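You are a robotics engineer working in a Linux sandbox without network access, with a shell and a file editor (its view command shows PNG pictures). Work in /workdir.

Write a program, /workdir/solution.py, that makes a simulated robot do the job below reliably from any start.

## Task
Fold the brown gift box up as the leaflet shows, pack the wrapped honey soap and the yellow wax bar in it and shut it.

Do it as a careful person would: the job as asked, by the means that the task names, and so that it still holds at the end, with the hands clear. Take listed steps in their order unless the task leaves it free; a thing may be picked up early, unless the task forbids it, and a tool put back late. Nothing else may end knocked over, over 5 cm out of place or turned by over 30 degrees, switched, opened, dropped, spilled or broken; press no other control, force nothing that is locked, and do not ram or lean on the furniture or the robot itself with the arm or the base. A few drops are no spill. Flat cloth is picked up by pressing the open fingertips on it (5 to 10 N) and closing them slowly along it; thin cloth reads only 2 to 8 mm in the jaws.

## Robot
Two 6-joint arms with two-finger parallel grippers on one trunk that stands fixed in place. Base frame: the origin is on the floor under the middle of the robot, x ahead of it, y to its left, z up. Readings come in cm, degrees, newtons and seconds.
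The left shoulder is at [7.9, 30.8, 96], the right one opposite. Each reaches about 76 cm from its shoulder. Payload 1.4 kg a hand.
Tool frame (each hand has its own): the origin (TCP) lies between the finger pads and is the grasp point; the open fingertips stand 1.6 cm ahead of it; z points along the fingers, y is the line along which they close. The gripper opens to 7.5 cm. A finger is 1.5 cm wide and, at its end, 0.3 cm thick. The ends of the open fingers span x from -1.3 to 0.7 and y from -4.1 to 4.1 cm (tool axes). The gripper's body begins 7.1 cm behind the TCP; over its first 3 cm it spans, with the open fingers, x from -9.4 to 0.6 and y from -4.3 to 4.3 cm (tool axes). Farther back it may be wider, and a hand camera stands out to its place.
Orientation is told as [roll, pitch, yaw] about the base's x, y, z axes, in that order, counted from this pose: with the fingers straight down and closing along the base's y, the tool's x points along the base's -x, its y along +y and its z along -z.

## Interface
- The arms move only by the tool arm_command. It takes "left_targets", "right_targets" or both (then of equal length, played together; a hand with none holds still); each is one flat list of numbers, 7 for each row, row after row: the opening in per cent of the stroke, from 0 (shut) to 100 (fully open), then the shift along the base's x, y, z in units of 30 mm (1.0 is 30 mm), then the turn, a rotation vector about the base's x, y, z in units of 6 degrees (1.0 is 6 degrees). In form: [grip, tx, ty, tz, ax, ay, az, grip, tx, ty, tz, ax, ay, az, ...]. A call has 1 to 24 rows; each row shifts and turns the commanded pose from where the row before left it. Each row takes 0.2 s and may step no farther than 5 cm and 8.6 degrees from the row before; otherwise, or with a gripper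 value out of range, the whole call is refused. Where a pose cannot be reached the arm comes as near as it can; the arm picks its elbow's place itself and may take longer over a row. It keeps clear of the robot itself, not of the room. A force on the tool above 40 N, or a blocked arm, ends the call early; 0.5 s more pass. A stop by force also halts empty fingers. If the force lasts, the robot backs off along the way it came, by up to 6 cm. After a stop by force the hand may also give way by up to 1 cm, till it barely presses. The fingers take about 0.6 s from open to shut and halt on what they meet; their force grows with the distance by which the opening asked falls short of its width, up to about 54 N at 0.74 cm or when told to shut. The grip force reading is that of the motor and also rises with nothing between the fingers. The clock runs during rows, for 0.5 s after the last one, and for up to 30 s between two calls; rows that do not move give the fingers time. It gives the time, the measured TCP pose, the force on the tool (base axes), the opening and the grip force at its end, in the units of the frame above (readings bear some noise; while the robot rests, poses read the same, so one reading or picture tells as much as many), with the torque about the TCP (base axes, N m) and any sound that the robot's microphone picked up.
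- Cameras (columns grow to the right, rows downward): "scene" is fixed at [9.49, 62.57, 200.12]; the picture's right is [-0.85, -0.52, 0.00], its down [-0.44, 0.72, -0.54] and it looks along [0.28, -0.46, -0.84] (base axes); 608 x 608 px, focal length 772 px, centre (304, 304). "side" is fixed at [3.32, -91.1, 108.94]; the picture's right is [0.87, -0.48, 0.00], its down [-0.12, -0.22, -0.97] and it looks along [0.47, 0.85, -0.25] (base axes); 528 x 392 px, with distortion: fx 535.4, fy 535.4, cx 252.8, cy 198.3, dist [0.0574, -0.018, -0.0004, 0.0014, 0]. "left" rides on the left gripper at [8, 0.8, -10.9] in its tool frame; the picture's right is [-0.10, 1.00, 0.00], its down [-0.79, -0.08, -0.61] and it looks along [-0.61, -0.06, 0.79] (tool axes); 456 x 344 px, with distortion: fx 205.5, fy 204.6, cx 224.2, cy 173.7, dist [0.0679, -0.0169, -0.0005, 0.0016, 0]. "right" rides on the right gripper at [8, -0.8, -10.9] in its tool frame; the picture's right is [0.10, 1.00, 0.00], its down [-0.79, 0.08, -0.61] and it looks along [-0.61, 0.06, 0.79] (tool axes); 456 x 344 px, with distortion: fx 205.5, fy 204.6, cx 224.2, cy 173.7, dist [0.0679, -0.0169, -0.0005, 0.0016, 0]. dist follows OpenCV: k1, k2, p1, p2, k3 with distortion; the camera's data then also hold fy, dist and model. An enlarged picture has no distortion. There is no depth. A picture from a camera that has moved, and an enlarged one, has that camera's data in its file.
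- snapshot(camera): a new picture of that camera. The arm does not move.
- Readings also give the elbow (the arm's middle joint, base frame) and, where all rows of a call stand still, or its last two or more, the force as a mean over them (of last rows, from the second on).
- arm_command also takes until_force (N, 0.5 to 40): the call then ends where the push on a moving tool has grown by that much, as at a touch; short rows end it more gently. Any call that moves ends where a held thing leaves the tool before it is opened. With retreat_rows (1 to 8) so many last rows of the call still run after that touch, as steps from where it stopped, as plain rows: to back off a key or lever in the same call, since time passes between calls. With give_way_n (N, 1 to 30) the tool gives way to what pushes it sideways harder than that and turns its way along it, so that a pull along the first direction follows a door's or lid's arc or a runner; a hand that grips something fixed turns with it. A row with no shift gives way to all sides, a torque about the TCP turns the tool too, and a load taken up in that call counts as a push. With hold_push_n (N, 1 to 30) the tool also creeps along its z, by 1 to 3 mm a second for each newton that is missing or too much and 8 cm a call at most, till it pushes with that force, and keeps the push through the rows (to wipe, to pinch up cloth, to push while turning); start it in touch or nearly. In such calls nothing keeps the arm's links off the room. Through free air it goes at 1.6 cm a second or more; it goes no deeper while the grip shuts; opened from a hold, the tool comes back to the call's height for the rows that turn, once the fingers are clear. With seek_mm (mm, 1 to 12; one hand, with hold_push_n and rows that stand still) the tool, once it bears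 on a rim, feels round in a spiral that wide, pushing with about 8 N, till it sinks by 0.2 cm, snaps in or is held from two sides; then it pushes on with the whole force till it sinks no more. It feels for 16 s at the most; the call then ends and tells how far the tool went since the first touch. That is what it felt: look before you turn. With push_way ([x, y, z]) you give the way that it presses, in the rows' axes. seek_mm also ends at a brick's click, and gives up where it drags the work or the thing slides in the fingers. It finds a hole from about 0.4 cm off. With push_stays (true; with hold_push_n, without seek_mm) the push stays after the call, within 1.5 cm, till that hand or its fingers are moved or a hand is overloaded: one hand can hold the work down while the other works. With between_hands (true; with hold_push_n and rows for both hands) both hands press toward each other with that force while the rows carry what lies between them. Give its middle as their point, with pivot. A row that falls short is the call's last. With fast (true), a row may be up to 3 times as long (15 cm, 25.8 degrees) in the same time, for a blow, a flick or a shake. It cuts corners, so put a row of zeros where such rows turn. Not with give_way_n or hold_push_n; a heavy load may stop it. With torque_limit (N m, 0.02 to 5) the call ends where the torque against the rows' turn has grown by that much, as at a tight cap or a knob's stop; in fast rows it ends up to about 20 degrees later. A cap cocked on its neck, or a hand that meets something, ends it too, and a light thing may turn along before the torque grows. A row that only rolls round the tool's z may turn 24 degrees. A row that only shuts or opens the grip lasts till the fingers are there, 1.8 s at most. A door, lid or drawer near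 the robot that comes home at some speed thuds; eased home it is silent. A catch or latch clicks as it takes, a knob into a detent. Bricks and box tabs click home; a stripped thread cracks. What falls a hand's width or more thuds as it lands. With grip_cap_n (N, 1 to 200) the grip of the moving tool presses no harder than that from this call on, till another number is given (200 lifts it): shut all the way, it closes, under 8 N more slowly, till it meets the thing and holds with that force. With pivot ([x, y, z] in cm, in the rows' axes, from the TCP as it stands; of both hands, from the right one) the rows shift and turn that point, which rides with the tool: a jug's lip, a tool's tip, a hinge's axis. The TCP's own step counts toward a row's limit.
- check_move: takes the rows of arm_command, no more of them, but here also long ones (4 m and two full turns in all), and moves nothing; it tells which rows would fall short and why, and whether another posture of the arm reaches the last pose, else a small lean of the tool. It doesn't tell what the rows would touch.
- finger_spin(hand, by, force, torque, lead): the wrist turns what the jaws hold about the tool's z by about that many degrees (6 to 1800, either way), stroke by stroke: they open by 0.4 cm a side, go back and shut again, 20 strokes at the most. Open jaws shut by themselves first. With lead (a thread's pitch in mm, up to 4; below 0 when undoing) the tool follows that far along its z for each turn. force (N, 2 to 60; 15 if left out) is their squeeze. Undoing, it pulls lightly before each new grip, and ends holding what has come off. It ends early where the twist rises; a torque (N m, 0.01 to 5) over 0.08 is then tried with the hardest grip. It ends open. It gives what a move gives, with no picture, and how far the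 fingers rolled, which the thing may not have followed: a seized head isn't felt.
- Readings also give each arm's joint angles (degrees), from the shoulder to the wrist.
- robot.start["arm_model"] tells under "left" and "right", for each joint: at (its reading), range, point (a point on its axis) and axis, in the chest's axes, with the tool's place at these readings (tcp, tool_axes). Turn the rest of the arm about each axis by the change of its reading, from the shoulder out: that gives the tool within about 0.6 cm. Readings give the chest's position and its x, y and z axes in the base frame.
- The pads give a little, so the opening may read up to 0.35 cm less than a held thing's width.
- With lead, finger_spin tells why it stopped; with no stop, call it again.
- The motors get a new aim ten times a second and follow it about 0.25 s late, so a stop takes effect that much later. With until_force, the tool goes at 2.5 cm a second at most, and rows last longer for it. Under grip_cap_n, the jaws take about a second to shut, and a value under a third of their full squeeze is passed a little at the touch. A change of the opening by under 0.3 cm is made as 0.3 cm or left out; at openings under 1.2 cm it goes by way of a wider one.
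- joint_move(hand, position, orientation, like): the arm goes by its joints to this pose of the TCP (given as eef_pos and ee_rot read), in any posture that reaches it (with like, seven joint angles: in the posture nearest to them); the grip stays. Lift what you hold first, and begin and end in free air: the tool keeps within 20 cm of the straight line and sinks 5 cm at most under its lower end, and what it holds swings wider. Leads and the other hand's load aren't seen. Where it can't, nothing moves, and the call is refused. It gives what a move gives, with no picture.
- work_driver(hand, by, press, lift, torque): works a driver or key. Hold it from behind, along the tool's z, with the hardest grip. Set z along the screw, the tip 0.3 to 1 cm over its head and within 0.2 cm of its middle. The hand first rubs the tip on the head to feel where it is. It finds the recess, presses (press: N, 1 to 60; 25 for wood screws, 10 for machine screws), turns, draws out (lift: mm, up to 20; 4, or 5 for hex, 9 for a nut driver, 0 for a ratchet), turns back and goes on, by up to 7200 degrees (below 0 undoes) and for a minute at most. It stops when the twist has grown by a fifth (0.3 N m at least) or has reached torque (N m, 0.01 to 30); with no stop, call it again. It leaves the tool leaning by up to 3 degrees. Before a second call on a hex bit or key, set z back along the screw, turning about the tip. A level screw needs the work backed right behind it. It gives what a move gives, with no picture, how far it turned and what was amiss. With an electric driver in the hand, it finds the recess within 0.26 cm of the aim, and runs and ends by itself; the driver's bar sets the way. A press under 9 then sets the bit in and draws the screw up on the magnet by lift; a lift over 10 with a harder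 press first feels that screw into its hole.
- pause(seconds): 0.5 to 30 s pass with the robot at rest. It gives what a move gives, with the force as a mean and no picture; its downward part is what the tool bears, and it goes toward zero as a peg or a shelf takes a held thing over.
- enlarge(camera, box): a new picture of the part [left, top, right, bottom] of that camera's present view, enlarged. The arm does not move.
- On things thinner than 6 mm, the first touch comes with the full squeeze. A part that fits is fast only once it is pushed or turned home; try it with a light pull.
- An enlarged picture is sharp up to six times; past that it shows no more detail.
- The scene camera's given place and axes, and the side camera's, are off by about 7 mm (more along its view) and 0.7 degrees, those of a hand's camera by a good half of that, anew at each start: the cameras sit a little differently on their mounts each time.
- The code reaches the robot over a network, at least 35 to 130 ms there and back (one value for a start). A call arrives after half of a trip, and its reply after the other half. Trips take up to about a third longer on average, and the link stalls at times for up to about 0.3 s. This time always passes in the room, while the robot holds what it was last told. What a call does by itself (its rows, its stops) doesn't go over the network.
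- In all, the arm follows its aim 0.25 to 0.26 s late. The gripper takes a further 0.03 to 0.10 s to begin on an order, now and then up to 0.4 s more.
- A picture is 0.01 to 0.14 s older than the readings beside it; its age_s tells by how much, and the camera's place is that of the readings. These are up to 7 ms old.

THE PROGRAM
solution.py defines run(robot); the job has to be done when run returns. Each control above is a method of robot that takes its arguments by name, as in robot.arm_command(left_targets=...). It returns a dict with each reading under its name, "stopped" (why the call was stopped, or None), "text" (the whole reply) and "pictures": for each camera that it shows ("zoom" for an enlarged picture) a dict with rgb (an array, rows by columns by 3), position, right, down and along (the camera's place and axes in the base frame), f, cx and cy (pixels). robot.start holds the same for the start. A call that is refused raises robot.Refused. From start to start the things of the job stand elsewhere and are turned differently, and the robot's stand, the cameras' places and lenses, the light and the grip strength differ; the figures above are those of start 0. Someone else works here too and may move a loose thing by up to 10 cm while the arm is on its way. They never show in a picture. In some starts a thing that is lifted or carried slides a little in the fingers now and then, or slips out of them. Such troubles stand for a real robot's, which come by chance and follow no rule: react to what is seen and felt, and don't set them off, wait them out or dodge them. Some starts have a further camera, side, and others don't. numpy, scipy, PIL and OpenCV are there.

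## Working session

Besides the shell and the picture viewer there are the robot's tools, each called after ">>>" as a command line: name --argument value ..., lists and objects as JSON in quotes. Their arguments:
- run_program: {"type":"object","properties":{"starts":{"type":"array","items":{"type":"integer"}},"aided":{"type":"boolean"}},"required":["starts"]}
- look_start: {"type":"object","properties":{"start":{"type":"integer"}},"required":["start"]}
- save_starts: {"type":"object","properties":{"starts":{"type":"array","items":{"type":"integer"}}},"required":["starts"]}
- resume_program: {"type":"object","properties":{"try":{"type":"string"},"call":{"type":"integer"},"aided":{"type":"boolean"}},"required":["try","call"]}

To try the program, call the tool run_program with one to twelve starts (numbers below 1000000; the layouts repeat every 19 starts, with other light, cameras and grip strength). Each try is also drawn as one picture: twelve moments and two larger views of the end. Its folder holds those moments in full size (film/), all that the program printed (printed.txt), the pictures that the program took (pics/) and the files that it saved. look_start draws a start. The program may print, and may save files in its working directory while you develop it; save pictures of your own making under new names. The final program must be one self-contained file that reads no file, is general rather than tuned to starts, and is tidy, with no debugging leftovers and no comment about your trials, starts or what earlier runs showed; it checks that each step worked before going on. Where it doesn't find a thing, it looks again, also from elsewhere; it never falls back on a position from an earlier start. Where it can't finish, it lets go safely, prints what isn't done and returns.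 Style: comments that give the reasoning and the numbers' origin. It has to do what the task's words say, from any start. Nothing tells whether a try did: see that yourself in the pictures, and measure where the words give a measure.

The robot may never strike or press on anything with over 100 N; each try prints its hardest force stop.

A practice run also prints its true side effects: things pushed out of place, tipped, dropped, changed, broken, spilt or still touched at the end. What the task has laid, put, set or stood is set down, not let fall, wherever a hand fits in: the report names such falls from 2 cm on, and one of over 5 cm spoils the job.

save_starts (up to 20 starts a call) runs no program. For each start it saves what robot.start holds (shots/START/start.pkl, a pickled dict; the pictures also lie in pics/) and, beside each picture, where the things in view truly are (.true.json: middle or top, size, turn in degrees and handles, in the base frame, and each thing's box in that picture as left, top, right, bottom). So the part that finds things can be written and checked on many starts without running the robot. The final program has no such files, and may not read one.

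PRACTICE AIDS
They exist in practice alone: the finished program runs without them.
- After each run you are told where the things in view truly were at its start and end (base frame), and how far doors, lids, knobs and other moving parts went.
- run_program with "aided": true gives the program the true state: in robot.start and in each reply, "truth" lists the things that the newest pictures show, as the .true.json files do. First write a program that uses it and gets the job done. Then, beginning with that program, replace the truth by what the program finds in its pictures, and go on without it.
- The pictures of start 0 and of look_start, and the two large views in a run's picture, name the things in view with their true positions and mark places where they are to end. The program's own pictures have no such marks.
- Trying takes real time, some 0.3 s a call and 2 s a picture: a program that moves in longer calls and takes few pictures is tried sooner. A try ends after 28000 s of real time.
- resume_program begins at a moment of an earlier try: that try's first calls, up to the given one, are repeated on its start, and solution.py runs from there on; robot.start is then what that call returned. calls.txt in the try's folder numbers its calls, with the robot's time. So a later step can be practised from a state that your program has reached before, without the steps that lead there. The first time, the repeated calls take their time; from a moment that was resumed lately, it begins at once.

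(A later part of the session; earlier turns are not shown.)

```bash
cd /workdir; cat fin/10_geom.py fin/20_card.py fin/30_arm.py
```

```text
import re
from collections import namedtuple
from copy import copy
from functools import partial

import cv2
import numpy as np
from scipy.ndimage import distance_transform_edt, map_coordinates
from scipy.spatial.transform import Rotation

# ======================================================================================
# Geometry. Lengths are in cm, angles in degrees, forces in N; a pose is a 4x4 matrix.
# ======================================================================================

X, Y, Z = np.eye(3)
ZERO = np.zeros(3)
DOWN = np.diag([-1.0, 1.0, -1.0])   # the tool's axes at roll = pitch = yaw = 0
TABLE = 74.0                        # height of the table top


def sin(deg):
    return np.sin(np.radians(deg))


def cos(deg):
    return np.cos(np.radians(deg))


def norm(v):
    return np.linalg.norm(v, axis=-1)


def unit(v):
    return v / (norm(v)[..., None] + 1e-12)


def wrap(deg, period=360):
    return (deg + period / 2) % period - period / 2


def polar(centre, deg, radius):
    return centre[0] + radius * cos(deg), centre[1] + radius * sin(deg)


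def rot(axis, deg):
    """Rotation matrix about a unit axis."""
    x, y, z = axis
    skew = np.array([[0, -z, y], [z, 0, -x], [-y, x, 0]])
    return np.eye(3) + sin(deg) * skew + (1 - cos(deg)) * skew @ skew


def from_rotvec(v):
    return rot(unit(v), norm(v))


def axes(z, x):
    """Rotation matrix with the given z axis, and its x axis as near to x as can be."""
    z = unit(z)
    x = unit(x - z * (x @ z))
    return np.stack([x, np.cross(z, x), z], axis=1)


def pose(rotation=np.eye(3), position=ZERO):
    m = np.eye(4)
    m[:3, :3], m[:3, 3] = rotation, position
    return m


def on_table(x, y, yaw):
    return pose(rot(Z, yaw), (x, y, TABLE))


def yaw_of(m):
    return np.degrees(np.arctan2(m[1, 0], m[0, 0]))


def apply(m, points):
    return np.asarray(points, float) @ m[:3, :3].T + m[:3, 3]


def inverse(m):
    return pose(m[:3, :3].T, -m[:3, :3].T @ m[:3, 3])


def shifted(m, by):
    return pose(m[:3, :3], m[:3, 3] + by)


def about(point, axis, deg):
    """The motion that turns about a line."""
    r = rot(axis, deg)
    return pose(r, point - r @ point)


def difference(a, b):
    """Shift and rotation vector that take pose b to pose a."""
    turn = Rotation.from_matrix(a[:3, :3] @ b[:3, :3].T).as_rotvec(degrees=True)
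    return np.r_[a[:3, 3] - b[:3, 3], turn]


def nudged(m, by):
    """Pose m moved by such a shift and rotation vector."""
    return pose(from_rotvec(by[3:]) @ m[:3, :3], m[:3, 3] + by[:3])


def blend(a, b, share):
    return nudged(a, share * difference(b, a))


def squared_up(columns, position):
    """A pose from axes that were rounded for printing."""
    u, _, vt = np.linalg.svd(np.array(columns, float).T)
    return pose(u @ vt, position)


def camera_pose(data):
    return squared_up([data["right"], data["down"], data["along"]], data["position"])


# ======================================================================================
# The card: a mailer blank of 17 stiff panels. Its frame lies on the table under the
# middle of the floor panel: u to the right, v toward the lid, w up. The outline and the
# creases are those of the flat blank, measured in pictures from straight above.
# ======================================================================================

CARD = 0.28                                  # thickness
SIDE, WALL, HEIGHT = 9.33, 5.4, 6.3          # half length, half width, height of the box
LID, TUCK, TUCK_END = 11.69, 22.16, 27.94    # v of the lid's and tuck's creases, and its end
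WING = 8.17                                  # u of the wings' creases
CENTROID = np.array([0, 5.6, 0])             # of the flat blank

Panel = namedtuple("Panel", "parent point axis outline")


def blank_panels():
    """Each panel with its crease; a positive angle folds it toward the box's inside."""
    def panel(parent, point, axis, outline):
        return Panel(parent, np.array([*point, CARD / 2]), np.array([*axis, 0.0]),
                     np.array(outline, float))

    def both_sides(half):
        return half + [(-u, v) for u, v in half[::-1]]

    panels = {
        # The floor's own "crease" is its back edge, about which the whole box can tip.
        "floor": panel(None, (0, WALL), (-1, 0), both_sides([(SIDE, -WALL), (SIDE, WALL)])),
        "front": panel("floor", (0, -WALL), (-1, 0), both_sides(
            [(0.01, -10.63), (0.55, -10.78), (0.98, -11.2), (1.09, -11.71), (9.05, -11.71),
             (9.05, -WALL)])),
        "back": panel("floor", (0, WALL), (1, 0), both_sides([(9.05, WALL), (9.05, 11.75)])),
        "lid": panel("back", (0, LID), (1, 0), both_sides([(8.3, LID), (8.3, 22.25)])),
        "tuck": panel("lid", (0, TUCK), (1, 0), both_sides(
            [(7.77, TUCK), (7.77, 25.78), (7.62, 26.55), (7.05, 27.35), (6.42, 27.76),
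             (5.55, TUCK_END)])),
    }
    ear = [(9, 5.77), (13.65, 5.77), (14.02, 6.17), (14.02, 9.94), (11.48, 11.37), (9, 11.53)]
    right_hand_flaps = (
        ("front ear", "front", 9.0, [(u, -v) for u, v in ear]),
        ("back ear", "back", 9.0, ear),
        ("outer", "floor", SIDE, [(SIDE, -5.42), (9.95, -5.56), (15.72, -5.56), (15.72, 5.56),
                                  (9.95, 5.56), (SIDE, 5.42)]),
        ("top", "outer", 15.63, [(15.63, -5.12), (16.31, -5.1), (16.31, 5.1), (15.63, 5.12)]),
        ("inner", "top", 16.31, [(16.31, -5.1), (22.48, -4.82), (22.48, -3.93), (22.78, -3.68),
                                 (22.78, -2), (22.48, -1.78), (22.48, 1.78), (22.78, 2),
                                 (22.78, 3.68), (22.48, 3.93), (22.48, 4.82), (16.31, 5.1)]),
        ("wing", "lid", WING, [(WING, 12.05), (9.12, 12.16), (9.98, 12.5), (10.92, 13.12),
                               (11.85, 14), (12.82, 15.2), (13.63, 16.46), (13.63, 19.66),
                               (WING, 21.66)]),
    )
    for side, sign in (("right ", 1), ("left ", -1)):
        for name, parent, u, outline in right_hand_flaps:
            panels[side + name] = panel(parent if parent in panels else side + parent,
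                                        (sign * u, 0), (0, -sign), np.array(outline) * (sign, 1))
    return panels


PANELS = blank_panels()
INDEX = {name: i for i, name in enumerate(PANELS)}


def panel_frames(shape):
    """Where each panel is. A shape is x, y and yaw of the card, then each panel's angle."""
    frames = []
    for panel, angle in zip(PANELS.values(), shape[3:]):
        parent = frames[INDEX[panel.parent]] if panel.parent else on_table(*shape[:3])
        frames.append(parent @ about(panel.point, panel.axis, angle))
    return np.array(frames)


def carried_by():
    """[i, j]: does panel i move when crease j folds?"""
    table = np.eye(len(PANELS), dtype=bool)
    for i, panel in enumerate(PANELS.values()):
        if panel.parent:
            table[i] |= table[INDEX[panel.parent]]
    return table


def rim_points(outlines, step):
    """Points along outlines: the outline's number, the point, the outward direction."""
    rows = []
    for i, corners in enumerate(outlines):
        following = np.roll(corners, -1, axis=0)
        sense = np.sign(np.sum(corners[:, 0] * following[:, 1] - corners[:, 1] * following[:, 0]))
        for a, b in zip(corners, following):
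            du, dv = sense * unit(b - a)
            count = int(norm(b - a) / step + 0.2)
            rows += [(i, *(a + (b - a) * (k + 0.5) / count), CARD / 2, dv, -du, 0)
                     for k in range(count)]
    rows = np.array(rows)
    return rows[:, 0].astype(int), rows[:, 1:4], rows[:, 4:]


def panel_charts():
    """For each panel, which cells of 0.5 mm it covers; the flat blank fits in +-30 cm."""
    charts = np.zeros((len(PANELS), 1201, 1201), np.uint8)
    for chart, panel in zip(charts, PANELS.values()):
        cv2.fillPoly(chart, [np.round(panel.outline * 20 + 600).astype(np.int32)], 1)
    return charts > 0


CARRIED_BY = carried_by()
RIM_STEP = 0.6
RIM_PANEL, RIM_POINT, RIM_OUT = rim_points([p.outline for p in PANELS.values()], RIM_STEP)
CHARTS = panel_charts()


def first_hit(frames, eye, rays):
    """How many ray lengths from the eye each ray first meets the card (inf: never)."""
    rotations = frames[:, :3, :3]
    origin = np.einsum("pi,pij->pj", eye - frames[:, :3, 3], rotations)
    local = rays @ rotations
    far = (CARD / 2 - origin[:, 2:]) / (local[..., 2] + 1e-9)
    cell = np.clip((origin[:, None, :2] + far[..., None] * local[..., :2]) * 20 + 600.5, 0, 1200)
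    cell = cell.astype(int)
    inside = CHARTS[np.arange(len(frames))[:, None], cell[..., 1], cell[..., 0]]
    return np.where(inside & (far > 0), far, np.inf).min(axis=0)


# ======================================================================================
# The arms. Their readings are off by up to 1.5 cm and 6 degrees and their joints are soft,
# so every move is planned in true poses and turned into commands through a model.
# ======================================================================================

TIP = np.array([0.05, 0, 1.6])      # the shut fingers' end, in the tool frame
OPEN = 7.5                          # the jaws' widest gap

# Degrees per N m: the give of the motors' position loops (80 and 10 N m/rad), which the
# readings show, and that of the gears behind them, which they don't.
MOTOR_GIVE = np.degrees(1 / np.array([80, 80, 80, 10, 10, 10]))
GEAR_GIVE = np.array([0.095, 0.095, 0.095, 0.33, 0.33, 0.33])
FRICTION_LAG = np.array([0.06, 0.25, 0.12, 0.12, 0.2, 0.08])     # degrees that a joint trails

# An arm's 22 unknown errors and their spread: the joints' zeros, the mount of the arm and
# that of its camera (a shift and a turn each), and the sag of joints 2 to 5 per N m of
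# their load. PLAY is what is left over at each joint from one pose to the next.
ARM_ERRORS = np.r_[np.zeros(18), 0.03, 0.04, 0.3, 0.35]
ARM_SPREAD = np.r_[1.5, 1.5, 1.5, 2, 2.5, 2.5, 0.6, 0.6, 0.6, 1.2, 1.2, 0.5,
                   0.6, 0.4, 0.4, 0.6, 0.6, 0.6, 0.05, 0.05, 0.1, 0.15]
PLAY = np.array([0.15, 0.12, 0.15, 0.25, 0.25, 0.25])

# One waypoint: the tool's true pose, the jaws' gap, the force to push with and the point of
# the tool that pushes. What is left out stays as it was.
To = namedtuple("To", "pose gap force point", defaults=(None,) * 4)
# One row: the same, with the joints, the way each last moved, how far beyond them the motors
# are aimed, and the pose that is commanded for that.
Aim = namedtuple("Aim", "pose gap force point joints way lead command")


class Trouble(Exception):
    """A step did not go as planned."""


def tool_at(place, rotation, point=TIP):
    """The pose that puts a point of the tool at a place."""
    return pose(rotation, place - rotation @ point)


def block(xs, ys, zs):
    return np.array([(x, y, z) for x in xs for y in ys for z in zs], float)


def hand_parts(gap):
    """The hand as convex parts, with a margin: two fins, the body, the camera's stick."""
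    fins = [np.r_[block((-0.8, 1), (s * (gap / 2 - 0.25), s * (gap / 2 + 0.5)), (1.9,)),
                  block((-7.3, 1), (s * (gap / 2 - 0.25), s * (gap / 2 + 2.4)), (-5.4,))]
            for s in (-1, 1)]
    return fins + [block((-9.9, 1), (-4.8, 4.8), (-5.4, -11)),
                   block((0, 10.5), (-2.5, 2.5), (-9.5, -14))]


class Arm:
    def __init__(self, start, name):
        self.name, self.side = name, 1 if name == "left" else -1
        model, chest = start["arm_model"][name], np.array(start["chest position"])
        self.used = [0, 1, 3, 4, 5, 6]      # the third of the seven readings is no joint
        self.zero, self.limits, points, directions = (
            np.array(model[key], float)[self.used] for key in ("at", "range", "point", "axis"))
        self.points, self.directions = points + chest, unit(directions)
        self.tool = squared_up(model["tool_axes"], np.array(model["tcp"]) + chest)
        self.camera = inverse(self.read_pose(start)) @ camera_pose(start["pictures"][name])
        self.errors = ARM_ERRORS.copy()
        self.aim = Aim(None, OPEN, ZERO, TIP, None, None, None, None)
        self.halt(start)
        self.stopped = False    # since a stop, the commanded pose is known only roughly
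        self.trail = []         # the poses through which a bar in the jaws has come

    def read_pose(self, reading):
        turn = Rotation.from_euler("xyz", reading[self.name + "_ee_rot"], degrees=True)
        return pose(turn.as_matrix() @ DOWN, reading[self.name + "_eef_pos"])

    def read_joints(self, reading):
        return np.array(reading[self.name + "_joint angles"])[self.used]

    def recount(self, reading):
        """In free air the command lies just the friction's lag beyond the reading."""
        self.aim = self.aim._replace(command=self.chain(self.read_joints(reading) + self.aim.lead)[0])

    def halt(self, reading):
        """After a stop the robot counts on from where it stands."""
        self.aim = self.aim._replace(force=ZERO, point=TIP)
        self.aim = self.aim._replace(pose=self.true_pose(reading), joints=self.read_joints(reading),
                                     way=np.zeros(6), lead=np.zeros(6), command=self.read_pose(reading))
        self.bias = np.zeros(6)

    def chain(self, joints):
        """The tool's pose as the robot reckons it, and each joint's place and axis."""
        m, points, directions = np.eye(4), [], []
        for point, direction, turn in zip(self.points, self.directions, joints - self.zero):
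            points.append(apply(m, point))
            directions.append(m[:3, :3] @ direction)
            m = m @ about(point, direction, turn)
        return m @ self.tool, np.array(points), np.array(directions)

    def jacobian(self, joints, point=ZERO):
        tool, points, directions = self.chain(joints)
        return np.r_[np.radians(np.cross(directions, apply(tool, point) - points)).T, directions.T]

    def torques(self, joints, force, point):
        return np.degrees(force @ self.jacobian(joints, point)[:3]) / 100

    def model(self, joints, errors):
        """The tool's true pose at these joint readings, with nothing pushing on it."""
        tool, points, directions = self.chain(joints)
        # Rough masses (kg) of the links; the fitted sag takes up their error.
        centres = np.r_[(points[1:3] + points[2:4]) / 2, points[4:], [apply(tool, (-4.4, 0, -9))]]
        masses = np.triu(np.ones((4, 5))) * (1.4, 1, 0.45, 0.4, 0.7)
        levers = masses @ centres - masses.sum(axis=1)[:, None] * points[1:5]
        load = 0.098 * (levers[:, 0] * directions[1:5, 1] - levers[:, 1] * directions[1:5, 0])
        tool = self.chain(joints + errors[:6] + np.r_[0, errors[18:] * load, 0])[0]
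        middle = pose(position=(35, 0, 80))
        return nudged(middle, errors[6:12]) @ inverse(middle) @ tool

    def locator(self, reading):
        """The tool's true pose at this reading, as a function of the arm's errors."""
        joints = self.read_joints(reading)
        rounding = inverse(self.chain(joints)[0]) @ self.read_pose(reading)
        joints = joints - GEAR_GIVE * self.torques(joints, self.aim.force, self.aim.point)
        return lambda errors: self.model(joints, errors) @ rounding

    def true_pose(self, reading):
        return self.locator(reading)(self.errors)

    def solve(self, goal, joints, point=TIP):
        """Joints that bring the tool to a true pose, and by how much they miss (cm, degrees).
        At a joint's limit the turn gives way, not the point."""
        low, high = self.limits[:, 0] + 2, self.limits[:, 1] - 2
        weight = np.array([1, 1, 1, 0.02, 0.02, 0.02])
        for _ in range(25):
            now = self.model(joints, self.errors)
            miss = np.r_[apply(goal, point) - apply(now, point), difference(goal, now)[3:]]
            if np.abs(miss).max() < 0.03:
                break
            slope = self.jacobian(joints, point) * weight[:, None]
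            for _ in range(3):
                step = np.linalg.solve(slope.T @ slope + 1e-6 * np.eye(6), slope.T @ (miss * weight))
                blocked = ((joints <= low) & (step < 0)) | ((joints >= high) & (step > 0))
                if not blocked.any():
                    break
                slope[:, blocked] = 0
            if np.abs(step).max() < 0.01:
                break
            joints = np.clip(joints + step * min(1, 15 / np.abs(step).max()), low, high)
        return joints, norm(miss[:3]), norm(miss[3:])

    def reaches(self, poses, lean=1):
        """The joints at each pose of a path, or None if one of them is out of reach."""
        joints, path = np.array([-20 * self.side, 30, 80, 40, 80, -20 * self.side]), []
        for goal in poses:
            joints, miss, turn = self.solve(goal, joints)
            if miss > 0.1 or turn > lean:
                return None
            path.append(joints)
        return path

    def plan(self, waypoints, step, turn, slack):
        """Rows through the waypoints, which may be missed by slack cm. A force is made by
        aiming as far beyond the pose as the joints give under it."""
        rows, last = [], self.aim
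        for to in waypoints:
            to = to if isinstance(to, To) else To(to)
            goal, gap, force, point = (old if new is None else new for new, old in zip(to, last))
            span = difference(goal, last.pose)
            count = int(max(norm(span[:3]) / step, norm(span[3:]) / turn,
                            norm(force - last.force) / 3) + 0.999) or 1
            first = last
            for share in np.arange(1, count + 1) / count:
                now, push = nudged(first.pose, share * span), first.force + share * (force - first.force)
                joints, miss, lean = self.solve(now, last.joints, point)
                if miss > slack or lean > 40:
                    raise Trouble(f"the {self.name} hand cannot reach {np.round(now[:3, 3])}")
                way = np.clip(last.way + (joints - last.joints) / 0.3, -1, 1)
                lead = (self.bias + way * FRICTION_LAG
                        + (MOTOR_GIVE + GEAR_GIVE) * self.torques(joints, push, point))
                last = Aim(self.model(joints, self.errors) if max(miss, lean) > 0.1 else now,
                           first.gap + share * (gap - first.gap), push, point, joints, way, lead,
                           self.chain(np.clip(joints + lead, *self.limits.T))[0])
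                rows.append(last)
        return rows


class Hands:
    """Moves both arms and keeps the newest readings."""

    def __init__(self, robot):
        self.robot, self.reading, self.clicks = robot, robot.start, 0
        self.left, self.right = self.arms = Arm(robot.start, "left"), Arm(robot.start, "right")

    def other(self, arm):
        return self.right if arm is self.left else self.left

    def call(self, control, **arguments):
        reply = getattr(self.robot, control)(**arguments)
        dev_call(self, control, reply)  #DEV
        if "left_eef_pos" in reply:
            self.reading = reply
        self.clicks += sum(line.count("click") for line in re.findall(r"heard:.*", reply["text"]))
        return reply

    def where(self, arm):
        return arm.true_pose(self.reading)

    def gap(self, arm):
        return self.reading[arm.name + "_gripper_width"]

    def wait(self, seconds):
        self.call("pause", seconds=seconds)

    @staticmethod
    def row(gap, change):
        return [float(np.clip(100 * gap / OPEN, 0, 100)), *map(float, change / (3, 3, 3, 6, 6, 6))]

    def move(self, arm, *waypoints, beside=(), step=3.0, turn=7.5, slack=0.5, **options):
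        """Move an arm through waypoints, at most step cm and turn degrees a row; the other
        arm goes through the waypoints beside at the same time."""
        plans = {arm: arm.plan(waypoints, step, turn, slack)}
        if beside:
            plans[self.other(arm)] = self.other(arm).plan(beside, step, turn, slack)
        count = max(map(len, plans.values()))
        plans = {a: rows + rows[-1:] * (count - len(rows)) for a, rows in plans.items()}
        at, hitches = 0, 0
        while at < count:
            targets, sent = {a.name + "_targets": [] for a in plans}, []
            before = [a.aim for a in self.arms]
            while at < count and len(sent) < 24:
                changes = {a: difference(rows[at].command, a.aim.command) for a, rows in plans.items()}
                parts = 1 + int(max(max(norm(c[:3]) / 4.8, norm(c[3:]) / 8.4) for c in changes.values()))
                for a, change in changes.items():
                    a.aim = plans[a][at]._replace(command=nudged(a.aim.command, change / parts))
                    targets[a.name + "_targets"] += self.row(a.aim.gap, change / parts)
                sent.append((at, {a: a.aim for a in plans}))
                at += parts == 1
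            try:
                reply = self.call("arm_command", **targets, **options)
            except self.robot.Refused as refusal:
                self.left.aim, self.right.aim = before
                raise Trouble(f"the move was refused: {refusal}")
            short = re.search(r"out of reach.*?row (\d+).*short by ([\d.]+) cm", reply["text"])
            if not (reply["stopped"] or short):
                continue
            # Card that touches both fingers counts as held, and ends the call when it slides
            # off them. That is no trouble, as it is with a bar.
            slid = not arm.trail and "left the tool" in reply["text"] and re.search(r"in row (\d+)", reply["text"])
            hitches += 1
            self.left.stopped = self.right.stopped = True
            if hitches > 8 or (reply["stopped"] and not slid):
                for a in self.arms:
                    a.halt(reply)
                raise Trouble(f"the move was stopped: {reply['stopped'] or 'out of reach'}")
            # The call ended in that row, and the robot counts on from where it has got to.
            at, aims = sent[min(int((slid or short).group(1)), len(sent)) - 1]
            at += not slid
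            for a in self.arms:
                a.aim = aims.get(a, a.aim)
                if slid:
                    plans.setdefault(a, [a.aim] * count)
                    a.aim = a.aim._replace(command=a.read_pose(reply))
                elif f"{a.name} hand out of reach" in reply["text"]:
                    a.recount(reply)
            if not slid and float(short.group(2)) > slack + 1:
                raise Trouble("the hands are in each other's way or too near the robot")

    def grip(self, arm, gap, force=200):
        """Open or shut the jaws, wait till they rest, and tell their gap."""
        for _ in range(3):
            before = self.gap(arm)
            self.move(arm, To(gap=gap), grip_cap_n=force)
            if abs(self.gap(arm) - before) < 0.1 or abs(self.gap(arm) - gap) < 0.15:
                break
        return self.gap(arm)

    def lag(self, arm):
        """From where the pushing point is to where it should be."""
        return apply(arm.aim.pose, arm.aim.point) - apply(self.where(arm), arm.aim.point)

    def steer(self, arm, gain):
        """Make the next rows allow for a share of what the arm now lags behind."""
        miss = difference(arm.aim.pose, self.where(arm))
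        arm.bias = arm.bias + gain * np.linalg.solve(arm.jacobian(arm.aim.joints), miss)

    def settle(self, arm, rounds=1):
        """In free air, take out the few millimetres by which friction stops the arm short."""
        for _ in range(rounds):
            if norm(self.lag(arm)) > 0.08:
                self.steer(arm, 1)
                self.move(arm, To())

    def push_along(self, arm, waypoints, each=2, step=0.6, gain=0.7):
        """Move against the card's resistance, correcting the lag on the way."""
        for i in range(0, len(waypoints), each):
            self.move(arm, *waypoints[i:i + each], step=step)
            dev_lag(self, arm)  #DEV
            self.steer(arm, gain)

    def travel(self, arm, *waypoints, step=3.0):
        """Move through free air: corrections that were made elsewhere no longer hold."""
        arm.bias = np.zeros(6)
        self.move(arm, *waypoints, step=step, slack=6)

    def can_follow(self, arm, poses, lean=1):
        """Are these poses in reach one after the other, and clear of the robot itself?"""
        path = arm.reaches(poses, lean)
        if path is None:
            return False
        rows, last = [], arm.aim.command
        for joints in path:
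            command = arm.chain(joints)[0]
            rows += self.row(arm.aim.gap, difference(command, last))
            last = command
        return "short" not in self.call("check_move", **{arm.name + "_targets": rows})["text"]
```

```bash
cd /workdir; cat fin/40_vision.py
```

```text
# ======================================================================================
# Seeing. The card is found by laying its model's outline onto the edges in pictures.
# ======================================================================================

# Colour is taken as (log R/G, log R/B), which hardly changes with the light's strength.
# Against the green cloth the card reads (0.34, 0.44), the pale wall and the leaflet about
# (0.2, 0.2), the soap's wrapper (0.3, 0.6) and the wax (0.5, 1.3).
CARD_TINT = np.array([0.34, 0.44])

Outline = namedtuple("Outline", "panel point out free")


class Picture:
    """An undistorted picture, where it was taken from, and what its pixels look like."""

    def __init__(self, camera, data, locate, errors):
        self.camera, self.f, self.centre = camera, data["f"], np.array([data["cx"], data["cy"]])
        self.locate, self.eye, self.slope = locate, locate(errors), None
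        self.rgb, self.truth = data["rgb"], data.get("truth")  #DEV
        # A little blur and a floor of 6 grey levels keep the grain out of dark parts.
        logs = np.log(cv2.GaussianBlur(data["rgb"].astype(np.float32), (0, 0), 0.7) + 6)
        self.tint = logs[..., :1] - logs[..., 1:]
        self.light = logs[..., 1]
        self.clear = np.ones(self.light.shape, np.uint8)    # 0 where the robot is in the way

    def cloth_tint(self):
        """The cloth's colour. Cloth and card fill most of the table before the robot, so look
        for two common colours that differ as these two do."""
        spots = block(np.arange(24, 60), np.arange(-40, 40), (TABLE,))
        spots = spots[(self.sample(self.clear, spots) > 0.99) & (self.sample(self.light, spots) > 4)]
        tints = np.stack([self.sample(self.tint[..., i], spots) for i in (0, 1)], axis=1)

        def near(red):
            return tints[np.abs(tints[:, 0] - red) < 0.06]

        red = max(np.arange(-0.6, 0.2, 0.02),
                  key=lambda r: len(near(r)) ** 0.5 + 0.8 * len(near(r + CARD_TINT[0])) ** 0.5)
        return np.median(np.r_[near(red), near(red + CARD_TINT[0]) - CARD_TINT], axis=0)

    def balance(self, cloth):
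        """Take out the camera's colour cast; card is then > 0, anything else < 0."""
        self.tint = self.tint - cloth.astype(np.float32)
        self.card = np.clip(((self.tint - (0.17, 0.3)) / 0.1).min(axis=2), -1, 1)

    def pixels(self, points):
        local = (points - self.eye[:3, 3]) @ self.eye[:3, :3]
        return self.centre - 0.5 + self.f * local[..., :2] / np.maximum(local[..., 2:], 0.01)

    def sample(self, image, points):
        """The image's values where it shows these points; 0 outside the picture."""
        pixels = self.pixels(points)
        return map_coordinates(image, [pixels[..., 1], pixels[..., 0]], order=1, output=float)

    def hide(self, points):
        """Mark a convex part of the robot as in the way."""
        points = points[(points - self.eye[:3, 3]) @ self.eye[:3, 2] > 1]
        if len(points) > 2:
            cv2.fillConvexPoly(self.clear, cv2.convexHull(self.pixels(points).astype(np.int32)), 0)

    def outline(self, frames, whole=False):
        """The card's visible contour: free (nothing of it behind) or in front of itself."""
        eye, rotations = self.eye[:3, 3], frames[RIM_PANEL, :3, :3]
        point = np.einsum("nij,nj->ni", rotations, RIM_POINT) + frames[RIM_PANEL, :3, 3]
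        outward, face = np.einsum("nij,nj->ni", rotations, RIM_OUT), rotations[:, :, 2]
        along, ray = np.cross(face, outward), point - eye
        out = unit(np.cross(ray, along))
        out *= np.sign((out * outward).sum(axis=1))[:, None]
        # Of the cut edge's two sides, the one that lies farther out makes the contour.
        point = point + face * CARD / 2 * np.sign((out * face).sum(axis=1))[:, None]
        keep = (whole | (self.sample(self.clear, point) > 0.99)) & (norm(np.cross(unit(ray), along)) > 0.3)
        ray, past = ray[keep], (point + 0.25 * out)[keep] - eye
        hidden_by = (1 - first_hit(frames, eye, ray)) * norm(ray)
        behind = first_hit(frames, eye, past)
        # Card beyond a crease lies in much the same plane; that makes no contour.
        drop = ((np.minimum(behind, 9)[:, None] * past - ray) * face[keep]).sum(axis=1)
        free = np.isinf(behind)
        seen = (hidden_by < 0.4) & (free | (((behind - 1) * norm(ray) > 1.2) & (np.abs(drop) > 0.5)))
        keep[keep] = seen
        return Outline(RIM_PANEL[keep], point[keep], out[keep], free[seen])

    def crossings(self, outline, reach):
        """How far out of each contour point the nearest fitting edge lies (inf: none)."""
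        step = max(0.05, reach / 25)
        wide = max(1, round(0.2 / step))
        count = int(reach / step) + wide + 1
        offsets = np.arange(-count, count + 1) * step
        points = outline.point[:, None] + offsets[:, None] * outline.out[:, None]
        card, light, clear = (self.sample(image, points)
                              for image in (self.card, self.light, self.clear))

        def beside(values, by):
            return values[:, wide + by:values.shape[1] - wide - 1 + by]

        # A free edge is where card colour ends.
        inner, outer = beside(card, 0), beside(card, 1)
        ends = ((inner > 0) & (outer <= 0) & (beside(card, -wide) > 0)
                & (beside(card, wide + 1) < -0.3))
        # Card before card shows only as a step in brightness, of 15 % at least.
        jump = np.abs(beside(light, wide) - beside(light, 1 - wide))
        steps = ((jump > 0.15) & (jump >= np.roll(jump, 1, axis=1))
                 & (jump > np.roll(jump, -1, axis=1)) & (beside(card, wide + 1) > 0))
        free = outline.free[:, None]
        where = offsets[wide:-wide - 1] + step * np.where(
            free, inner / np.maximum(inner - outer, 1e-6), 0.5)
        found = np.where(free, ends, steps) & (beside(clear, -wide) * beside(clear, wide + 1) > 0.99)
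        where = np.where(found, where, np.inf)
        return where[np.arange(len(where)), np.abs(where).argmin(axis=1)]

    def agreement(self, shape):
        """For each contour point: its panel, whether it is free, whether an edge is there."""
        outline = self.outline(panel_frames(shape))
        return outline.panel, outline.free, np.abs(self.crossings(outline, 0.35)) < 0.35

    def equations(self, shape, reach, ignored):
        """Misses between model and picture (cm), their weights, and how they change with the
        shape and with a nudge of the camera."""
        frames = panel_frames(shape)
        outline = self.outline(frames)
        miss = self.crossings(outline, reach)
        found = np.isfinite(miss) & ~ignored[outline.panel]
        point, out = outline.point[found], outline.out[found]

        def turning(centre):
            return np.radians(np.cross(point - centre, out))

        by_fold = np.stack([turning(apply(frame, panel.point)) @ (frame[:3, :3] @ panel.axis)
                            for frame, panel in zip(frames, PANELS.values())], axis=1)
        by_shape = np.c_[out[:, :2], turning(np.r_[shape[:2], 0])[:, 2],
                         by_fold * CARRIED_BY[outline.panel[found]]]
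        by_camera = -np.c_[out, turning(self.eye[:3, 3])]
        return miss[found], np.where(outline.free[found], 1, 0.3), by_shape, by_camera


def slopes(function, at):
    """How a vector changes with each of its function's arguments."""
    return np.stack([(function(at + step) - function(at)) / 0.01 for step in 0.01 * np.eye(len(at))],
                    axis=1)


def slide_outline(pictures, shape, reach, turn, step):
    """The shape, shifted and turned on a grid to where its outline best parts card from cloth."""
    shifts = block(*[np.arange(-reach, reach + 0.1, step)] * 2, (0,))
    turns = np.arange(-turn, turn + 0.1, 3 * step)
    scores, middle = np.zeros((len(turns), len(shifts))), np.r_[shape[:2], 0]
    for picture in pictures:
        outline = picture.outline(panel_frames(shape), whole=True)
        point, out = (a[outline.free][::3] for a in (outline.point, outline.out))
        for score, deg in zip(scores, turns):
            inner, outer = (picture.sample(picture.card * picture.clear, shifts[:, None]
                                           + apply(about(middle, Z, deg), point + by * out))
                            for by in (-0.7 * step, 0.7 * step))
            score += (inner - outer).sum(axis=1)
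    i, j = np.unravel_index(scores.argmax(), scores.shape)
    return np.r_[shape[:2] + shifts[j, :2], shape[2] + turns[i], shape[3:]]


class Eyes:
    """A Kalman filter over the card's shape and the errors of both arms and the scene camera.
    While the card lies flat it is the target on which all of these are measured."""

    SHAPE = slice(0, 20)
    ERRORS = {"scene": slice(20, 26), "left": slice(26, 48), "right": slice(48, 70)}
    NO_PANEL = np.zeros(len(PANELS), bool)

    def __init__(self, hands):
        self.hands, self.cloth, self.sway = hands, {}, 0
        self.calibrating, self.floor, self.pictures = True, [], []
        self.cameras = hands.robot.start["pictures"]
        # The blank lies flat somewhere within the arms' reach.
        self.mean = np.r_[42, np.zeros(25), ARM_ERRORS, ARM_ERRORS]
        self.covariance = np.diag(np.r_[30, 30, 180, [0.05] * 17, [0.8] * 6, ARM_SPREAD, ARM_SPREAD] ** 2)

    @property
    def shape(self):
        return self.mean[self.SHAPE]

    @property
    def box(self):
        return on_table(*self.mean[:3])

    def angle(self, name):
        return self.mean[3 + INDEX[name]]

    def expect(self, box):
        self.mean[:3] = box[0, 3], box[1, 3], yaw_of(box)

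    def expect_angles(self, angles):
        for name, angle in angles.items():
            self.mean[3 + INDEX[name]] = angle

    def lock(self, angles):
        """These creases can move no more."""
        self.expect_angles(angles)
        for name in angles:
            i = 3 + INDEX[name]
            self.covariance[i] = self.covariance[:, i] = self.sway[i - 3] = 0
            self.covariance[i, i] = 0.01

    def ignore_floor(self, edge):
        """The wooden floor before the table's near edge has the card's colour."""
        self.floor = [block(edge - np.arange(0, 60, 3), np.arange(-90, 91, 3), (TABLE,))]

    def robot_parts(self, camera):
        """Convex parts that cover the robot as far as it can stand in this camera's view."""
        cube = block(*[(-4, 4)] * 3)
        parts = [block((-15, 14), (-50, 50), (84, 91))] if camera == "scene" else []
        for arm in self.hands.arms:
            tool, hand = self.hands.where(arm), hand_parts(self.hands.gap(arm))
            if arm.name == camera:
                parts += [apply(tool, part) for part in hand[:3]]
                continue
            bones = np.r_[arm.chain(arm.read_joints(self.hands.reading))[1][1:5], [apply(tool, (-4.4, 0, -11))]]
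            parts += [apply(tool, part) for part in hand]
            parts += [np.r_[a + cube, b + cube] for a, b in zip(bones, bones[1:])]
        return parts

    def shoot(self, camera, middle=None, half=30):
        """Take a picture; the scene camera is zoomed to half cm around a middle. Enlarged
        pictures come without distortion, so the hands' cameras are 'enlarged' in full."""
        known = self.cameras[camera]
        size = np.array(known["rgb"].shape[1::-1])
        if camera == "scene":
            middle = apply(self.box, (0, 4, 4)) if middle is None else middle
            local = apply(inverse(camera_pose(known)), middle)
            centre = np.array([known["cx"], known["cy"]]) + known["f"] * local[:2] / local[2]
            radius = min(half * known["f"] / local[2], size.min() / 2)
            corner = np.clip(centre - radius, 0, size - 2 * radius)
            frame = np.r_[corner, corner + 2 * radius]

            def locate(errors):
                return nudged(camera_pose(known), errors)
        else:
            arm, frame = getattr(self.hands, camera), np.r_[0, 0, size]
            tool = arm.locator(self.hands.reading)

            def locate(errors):
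                return tool(errors) @ nudged(arm.camera, errors[12:18])

        reply = self.hands.call("enlarge", camera=camera, box=[int(n) for n in frame])
        reply["pictures"]["zoom"]["truth"] = reply.get("truth")  #DEV
        picture = Picture(camera, reply["pictures"]["zoom"], locate, self.mean[self.ERRORS[camera]])
        for part in self.robot_parts(camera) + self.floor:
            picture.hide(part)
        if camera not in self.cloth:
            self.cloth[camera] = picture.cloth_tint()
        picture.balance(self.cloth[camera])
        return picture

    def accept(self, mean, covariance):
        self.mean, self.covariance = mean, covariance
        for arm in self.hands.arms:
            arm.errors = mean[self.ERRORS[arm.name]]
            arm.aim = arm.aim._replace(pose=arm.model(arm.aim.joints, arm.errors))

    def fit(self, pictures, shape, reaches, covariance, ignored=NO_PANEL):
        """The filter's update, begun from a shape; each round looks for edges less far (cm).
        Each picture also gets six unknowns of its own for the joints' play."""
        count = len(self.mean)
        prior = np.r_[self.mean, np.zeros(6 * len(pictures))]
        play = np.concatenate([PLAY / (20 if p.camera == "scene" else 1) for p in pictures])
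        known = np.diag(np.r_[np.zeros(count), play ** -2])
        known[:count, :count] = np.linalg.inv(covariance)
        state = np.r_[shape, prior[len(shape):]]
        links = []
        for i, picture in enumerate(pictures):
            columns = self.ERRORS[picture.camera]
            link = np.zeros((columns.stop - columns.start, len(state)))
            link[:, columns], link[:6, count + 6 * i:count + 6 * i + 6] = np.eye(len(link)), np.eye(6)
            links.append(link)
            if picture.slope is None:
                picture.slope = slopes(lambda e: difference(picture.locate(e), picture.eye), link @ state)
        for reach in reaches:
            rows = []
            for picture, link in zip(pictures, links):
                picture.eye = picture.locate(link @ state)
                miss, weight, by_shape, by_camera = picture.equations(state[self.SHAPE], reach, ignored)
                slope = by_camera @ picture.slope @ link
                slope[:, self.SHAPE] = by_shape
                rows.append((miss, weight, slope))
            miss, weight, slope = map(np.concatenate, zip(*rows))
            step = np.zeros(len(state))
            for _ in range(4):      # weigh down the edges that belong to something else
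                trust = weight / (1 + ((slope @ step - miss) / (0.35 * reach)) ** 2) ** 2
                trust /= (0.1 + 0.3 * reach) ** 2
                information = known + slope.T @ (slope * trust[:, None])
                step = np.linalg.solve(information, slope.T @ (trust * miss) + known @ (prior - state))
            state = state + step
        for picture, link in zip(pictures, links):
            picture.eye = picture.locate(link @ state)
        return state[:count], np.linalg.inv(information)[:count, :count]

    @staticmethod
    def merit(pictures, shape, ignored=NO_PANEL):
        """Contour points that lie on edges count for a shape, the others against it."""
        panel, free, found = map(np.concatenate, zip(*(p.agreement(shape) for p in pictures)))
        return np.sum(np.where(free, 1, 0.5) * (found - 0.45) * ~ignored[panel])

    def scan(self, pictures, shape, folds):
        """Try each crease through its range, leaving out the panels that hang on later ones."""
        loose = [INDEX[name] for name in folds]
        for name, (low, high) in folds.items():
            index = loose.pop(0)
            later = CARRIED_BY[:, loose].any(axis=1)
            # Steps that move the farthest edge by about half a centimetre.
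            angles = np.arange(low, high + 1, {"back": 1.5, "floor": 1.5, "lid": 2}.get(name, 4))
            trials = np.tile(shape, (len(angles), 1))
            trials[:, 3 + index] = angles
            shape = max(trials, key=lambda trial: self.merit(pictures, trial, later))
        return shape

    def absorb(self, pictures, moved=0.5, folds=None):
        """Update the card's shape from pictures, after it may have moved by about so many cm
        and the creases in folds may have gone to any angle within their (low, high).
        Tells whether the model fits them; if not, nothing is changed."""
        folds = folds or {}
        loose = [INDEX[name] for name in folds]
        ignored = CARRIED_BY[:, loose].any(axis=1)
        for search in (None, (12, 36, 1.5), (27, 180, 3))[2 * (moved > 20):]:
            shape, slack = self.shape.copy(), np.zeros(len(self.mean))
            slack[:3] = np.array([1, 1, 3]) * (search[0] if search else moved)
            slack[self.SHAPE][3:] = self.sway
            slack[self.SHAPE][3:][loose] = 40
            covariance = self.covariance + np.diag(slack ** 2)
            for name, (low, high) in folds.items():
                shape[3 + INDEX[name]] = np.clip(self.angle(name), low, high)
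            if search:
                shape = slide_outline(pictures, shape, *search)
            reaches = (3.5, 3, 2.5, 2, 1.5, 1, 0.7)[0 if search or self.calibrating or moved > 1 else 3:]
            placed = self.fit(pictures, shape, reaches, covariance, ignored)[0][self.SHAPE]
            # Two guesses at the creases: as the scan has them, and as they were expected.
            guesses = [(self.scan(pictures, placed, folds), ())] + [(shape, reaches)] * bool(folds)
            fits = []
            for guess, first in guesses:
                mean, spread = self.fit(pictures, guess, first + (1, 0.7, 0.5, 0.35, 0.3), covariance)
                fits.append((self.merit(pictures, mean[self.SHAPE]), mean, spread, [p.eye for p in pictures]))
            _, mean, covariance, eyes = max(fits, key=lambda fit: fit[0])
            for picture, eye in zip(pictures, eyes):
                picture.eye = eye
            _, free, found = map(np.concatenate, zip(*(p.agreement(mean[self.SHAPE]) for p in pictures)))
            dev_fit(self, pictures, mean, covariance, found[free], folds)  #DEV
            if free.sum() < 50:     # too little of the card is in view to tell
                break
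            if found[free].mean() > 0.6:
                self.accept(mean, covariance)
                return True
        return False

    def glance(self, moved=0.5, folds=None):
        """Measure the card anew from where the hands are, if enough of it is to be seen."""
        self.pictures = [self.shoot(camera) for camera in ("left", "right", "scene")]
        return self.absorb(self.pictures, moved, folds)

    def look(self, moved=0.5, folds=None):
        if not self.glance(moved, folds):
            raise Trouble("the box is not to be seen as expected")

    def measure_fingertips(self, arm, pictures):
        """Tie a hand's camera to its open fingertips. They are what stays dark in all of its
        pictures; their ends lie at x = 0.6, y = +-3.9, z = 1.55 in the tool frame."""
        view = pictures[0]
        light = np.percentile([p.light for p in pictures], 70, axis=0)
        columns = self.ERRORS[arm.name]

        def expected(errors):
            local = apply(inverse(nudged(arm.camera, errors[12:18])), block((0.6,), (-3.9, 3.9), (1.55,)))
            return (view.centre - 0.5 + view.f * local[:, :2] / local[:, 2:]).ravel()

        seen = []
        for x, y in expected(self.mean[columns]).reshape(2, 2).astype(int):
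            window = light[y - 14:y + 22, x - 14:x + 15]
            dark = window < np.log(np.exp([np.percentile(window, 5), np.median(window[:5])]).mean())
            top = np.argmax(dark.sum(axis=1) >= 2)
            seen += [x - 14 + np.nonzero(dark[top:top + 4])[1].mean(), y - 14 + top - 0.5]
        slope = np.zeros((4, len(self.mean)))
        slope[:, columns] = slopes(expected, self.mean[columns])
        miss = seen - expected(self.mean[columns])
        spread = np.linalg.inv(slope @ self.covariance @ slope.T + 0.7 ** 2 * np.eye(4))   # 0.7 px of error
        log("tips", arm.name, miss, miss @ spread @ miss)  #DEV
        if miss @ spread @ miss < 25:
            gain = self.covariance @ slope.T @ spread
            self.accept(self.mean + gain @ miss, self.covariance - gain @ slope @ self.covariance)

    def begin_folding(self):
        """A folded box is a worse target than the flat blank: keep the errors as they are now,
        and let creases sway by a few degrees from one look to the next."""
        self.covariance = np.diag(np.r_[np.ones(20), np.full(50, 1e-6)])
        self.calibrating, self.sway = False, np.r_[0.3, np.full(len(PANELS) - 1, 4.0)]
```

```bash
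cd /workdir; cat fin/45_table.py fin/50_survey.py
```

```text
# ======================================================================================
# The table and the two bars.
# ======================================================================================

GRID_X, GRID_Y = np.arange(6, 90), np.arange(-66, 67)
GRID = block(GRID_X, GRID_Y, (TABLE,)).reshape(len(GRID_X), len(GRID_Y), 3)


def ramp(values, at, width):
    return np.clip((values - at) / width, -1, 1)


def disc(radius):
    span = np.arange(-8, 9)
    return (np.hypot(span[:, None], span) <= radius).astype(np.float32)


def cloth_like(picture):
    """Sunlight makes the cloth a little warmer; the lawn beside the table is greener."""
    return ramp((0.11, 0.2), np.abs(picture.tint - (0.03, 0.04)), 0.02).min(axis=2)


def wax_like(picture):
    """Against the cloth, log G/B is 0.1 for card, 0.2 for the soap, 0.5 to 1 for the wax."""
    return ramp(picture.tint[..., 1] - picture.tint[..., 0], 0.33, 0.08)


def soap_like(picture):
    """Anything redder than sunlit cloth, but for the wax; the card looks like this too."""
    return np.minimum(ramp(picture.tint[..., 0], 0.135, 0.05), -wax_like(picture))


def band_like(picture):
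    """The soap's white paper band: redder than cloth, less yellow than card, not dark."""
    return np.minimum.reduce([soap_like(picture), ramp(picture.light, 4.3, 0.2),
                              ramp(picture.tint[..., 0] - picture.tint[..., 1], -0.05, 0.04)])


def from_above(pictures, colour, height=0, frames=None):
    """What the pictures show at each cell of the grid, steep views counting most. Left out is
    what the robot hides and, if its frames are given, what lies in line with the card."""
    points, total, weights = (GRID + height * Z).reshape(-1, 3), 0, 1e-4
    for picture in pictures:
        eye = picture.eye[:3, 3]
        seen = picture.sample(picture.clear, points) > 0.99
        if frames is not None:
            seen[seen] = np.isinf(first_hit(frames, eye, points[seen] - eye))
        weight = seen * unit(points - eye)[:, 2] ** 4
        total, weights = total + weight * picture.sample(colour(picture), points), weights + weight
    return (total / weights).reshape(GRID.shape[:2]).astype(np.float32)


def large_patches(cells):
    """The connected parts of a map that are wider and larger than a bar and its shadow."""
    solid = cv2.morphologyEx(cells.astype(np.uint8), cv2.MORPH_OPEN, np.ones((7, 7)))
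    count, labels = cv2.connectedComponents(solid)
    return np.isin(labels, [i for i in range(1, count) if np.sum(labels == i) > 200])


def grown(cells, radius):
    return cv2.dilate(cells.astype(np.uint8), disc(radius).astype(np.uint8)) > 0


class Table:
    """How far each spot lies inside the table's edge, and how far from the leaflet."""

    def __init__(self, pictures, shape):
        cloth = from_above(pictures, cloth_like)
        green = large_patches(cloth > 0.5)
        # The table stands square to the robot; each edge is where most rows of cloth end.
        near, right, left = (int(np.median(rows[rows.any(axis=1)].argmax(axis=1)))
                             for rows in (green.T, green, green[:, ::-1]))
        self.near_edge, top = GRID_X[near], np.zeros_like(green)
        top[near:, right:len(GRID_Y) - left] = True
        above = np.r_[shape[:2], 1000]
        card = np.isfinite(first_hit(panel_frames(shape), above, GRID.reshape(-1, 3) - above))
        # What stands on the table hides the cloth under it from all sides. It must stay as it
        # is, and the robot's own stand is in the way as well.
        covered = top & (cloth < -0.6) & ~grown(card.reshape(top.shape), 1)
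        fixed = (grown(large_patches(covered), 2) & covered) | (norm(GRID[..., :2]) < 9)
        self.edge, self.free = (distance_transform_edt(cells) - distance_transform_edt(~cells)
                                for cells in (top, ~fixed))

    @staticmethod
    def read(chart, points):
        cells = (points - GRID[0, 0]).reshape(-1, 3).T[:2]
        return map_coordinates(chart, cells, order=1, mode="nearest").reshape(points.shape[:-1])

    def inside(self, points):
        return self.read(self.edge, points)

    def room(self, points):
        return self.read(self.free, points)


class Bar:
    """A cuboid with its length along the x of its pose. Its looks are parts of it: a length
    and that part's colour."""

    ALONG = np.linspace(-1, 1, 9)
    EDGES = np.r_[block(ALONG, (-1, 1), (-1, 1)), block((-1, 1), ALONG[1:-1], (-1, 1)),
                  block((-1, 1), (-1, 1), (0,))]

    def __init__(self, name, size, looks, table):
        self.name, self.size, self.looks, self.table = name, np.array(size), looks, table
        self.pose = None

    def lying(self, x, y, yaw, on=0):
        return shifted(on_table(x, y, yaw), (on + self.size[2] / 2) * Z)

    def distance(self, points):
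        """Of points from the bar's footprint."""
        return norm(np.maximum(np.abs(apply(inverse(self.pose), points)) - self.size / 2, 0)[..., :2])

    def probes(self, views, frames, guess, grow):
        """For each picture and look: points just inside and outside of the edges that it shows."""
        for picture, length, colour, image in views:
            half, eye = np.r_[length, self.size[1:]] / 2, picture.eye[:3, 3]
            inner, outer = (self.EDGES * (half + by) for by in (-grow, grow))
            rays = apply(guess, outer) - eye
            card = first_hit(frames, eye, rays)
            keep = (card > 0.98) & (picture.sample(picture.clear, eye + rays) > 0.99)
            # The soap doesn't stand out from the leaflet, and only its band does from the card.
            if colour is not wax_like:
                keep &= self.table.room(eye + rays * (TABLE - eye[2]) / rays[:, 2:]) > 0
            if colour is soap_like:
                keep &= np.isinf(card)
            yield picture, image, inner[keep], outer[keep]

    def fit(self, pictures, frames, guess, ways=(0, 1, 5), turns=(0,)):
        """The pose near a guess at which the edges part the bar's colours from the rest, and
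        how well (0 to 1). It moves in three of the six ways, in its own frame."""
        views = [(picture, length, colour, colour(picture) * picture.clear)
                 for picture in pictures for length, colour in self.looks]
        grid = np.zeros((125, 6))
        grid[:, ways] = block(*[np.arange(-2, 3)] * 3)
        grid[:, 3:] *= 12       # degrees that move the bar's end by about 1 cm
        for step, grow in ((0.8, 0.6), (0.5, 0.5), (0.25, 0.3), (0.1, 0.2)):
            trials = np.array([guess @ nudged(pose(rot(Z, deg)), step * by) for deg in turns for by in grid])
            scores, hits, turns = 0, [], (0,)
            for picture, image, *points in self.probes(views, frames, guess, grow):
                inner, outer = (picture.sample(image, np.einsum("tij,nj->tni", trials[:, :3, :3], p)
                                               + trials[:, None, :3, 3]) for p in points)
                scores = scores + (inner - outer / 2).sum(axis=1)
                hits.append(np.stack([inner > 0, outer < 0], axis=2))
            best = np.argmax(scores)
            guess = trials[best]
        hits = np.concatenate(hits, axis=1)[best]
        # Two of three edges make the contour in a typical view; only those have the rest outside.
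        return guess, min(hits[:, 0].mean(), 2 * hits[:, 1].mean()) if len(hits) > 25 else 0

    def find(self, pictures, shape, within=200):
        """Look for the bar lying within so many cm of where it was; tell whether it is there."""
        frames, mark = panel_frames(shape), 0
        ring = disc(7.5) - disc(6)
        for _, colour in self.looks:
            chart = from_above(pictures, colour, self.size[2] / 2, frames if colour is soap_like else None)
            mark = (mark + cv2.filter2D(chart, -1, disc(1.5) / disc(1.5).sum())
                    - 2 * cv2.filter2D(np.maximum(chart, 0), -1, ring / ring.sum()))
        mark[(self.table.edge < 4) | (self.table.free < 2) | (GRID[..., 0] > 80)] = -9
        if self.pose is not None:
            mark[norm(GRID - self.pose[:3, 3]) > within] = -9
        needed, found = 0.65, False
        for _ in range(3):
            spot = GRID[np.unravel_index(mark.argmax(), mark.shape)]
            mark[norm(GRID - spot) < 5] = -9
            # The three pictures that show the spot largest.
            corners = spot + block((-3, 3), (-3, 3), (1,))
            near = sorted((p for p in pictures if p.sample(p.clear, corners).sum() > 2),
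                          key=lambda p: norm(p.eye[:3, 3] - spot) / p.f)[:3]
            if near and needed < 0.8:
                in_box = np.isfinite(first_hit(frames[:1], spot + Z, -Z[None]))[0]
                fitted, quality = self.fit(near, frames, self.lying(*spot[:2], 0, in_box * CARD),
                                           turns=(0, 45, 90, 135))
                dev_bar(self, near, fitted, quality)  #DEV
                if quality > needed:
                    self.pose, needed, found = fitted, quality, True
        return found


def both_bars(table):
    return [Bar("soap", (7.8, 5.1, 2.1), ((7.8, soap_like), (3.7, band_like)), table),
            Bar("wax bar", (8.6, 3.6, 1.7), ((8.6, wax_like),), table)]


# ======================================================================================
# The survey: measure the arms' errors on the flat blank and map the table.
# ======================================================================================

# Poses of the left hand, mirrored for the right: the fingertips' x, y and height, the lean
# toward its own side, the lean back toward the robot, and the fins' turn from straight ahead
# toward the middle. They differ enough in every joint to tell the errors apart.
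ASIDE = (34, 36, 19, 25, 0, 25)
SURVEY = ((34, 14, 17, 10, 10, 45), (36, 5, 14, 20, 0, 0), (33, 3, 12, 5, -5, -40),
          (42, 0, 13, 12, 30, 0), (41, 10, 12, 50, 5, -10), (38, 18, 11, 64, 0, 5),
          (34, 16, 13, 35, 0, 60), (32, 10, 14, 15, 10, 95), (44, 18, 15, 25, 30, 30),
          (33, 36, 17, 0, 0, 70), (45, 32, 19, 5, 25, 0))
# From these the hand sees its own side of the table and stays clear of a box that stands up.
SIDE_VIEWS = ((27, 34, 19, 0, -15, 0), (42, 36, 19, 0, 15, 0), (36, 24, 19, 15, 0, 10),
              (30, 28, 19, 0, 0, 90))


def leaning(arm, side=0, back=0, turn=0):
    return rot(X, -arm.side * side) @ rot(Y, -back) @ rot(Z, -arm.side * turn) @ DOWN


def hand_pose(arm, x, y, height, *lean):
    return tool_at(np.array([x, arm.side * y, TABLE + height]), leaning(arm, *lean))


def park(hands, *arms):
    """Out of the scene camera's way, with the hand's camera on the middle of the table."""
    for arm in arms:
        hands.travel(arm, To(hand_pose(arm, *ASIDE), OPEN, ZERO, TIP))
        if arm.stopped:
            log("recount", arm.name, hands.lag(arm))  #DEV
            if norm(hands.lag(arm)) > 0.3:
                arm.recount(hands.reading)
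            arm.stopped = False


def survey(hands, eyes, moved):
    """Find the flat blank, calibrate on it, and return the pictures that were taken."""
    pictures = []
    park(hands, *hands.arms)
    for arm in hands.arms:
        pictures.append(eyes.shoot("scene", np.array([45, 0, TABLE]), 60))
        own = []
        for place in SURVEY:
            hands.travel(arm, hand_pose(arm, *place))
            own.append(eyes.shoot(arm.name))
        used = 0
        for picture in pictures[-1:] + own:
            if eyes.absorb([picture], moved):
                moved, used = 0.01, used + 1
        if used < 6:
            raise Trouble("the flat blank was not found")
        eyes.measure_fingertips(arm, own)
        pictures += own
        park(hands, arm)
    pictures.append(eyes.shoot("scene"))
    eyes.absorb(pictures[-1:], moved)
    for picture in pictures:
        picture.eye = picture.locate(eyes.mean[eyes.ERRORS[picture.camera]])
    return pictures
```

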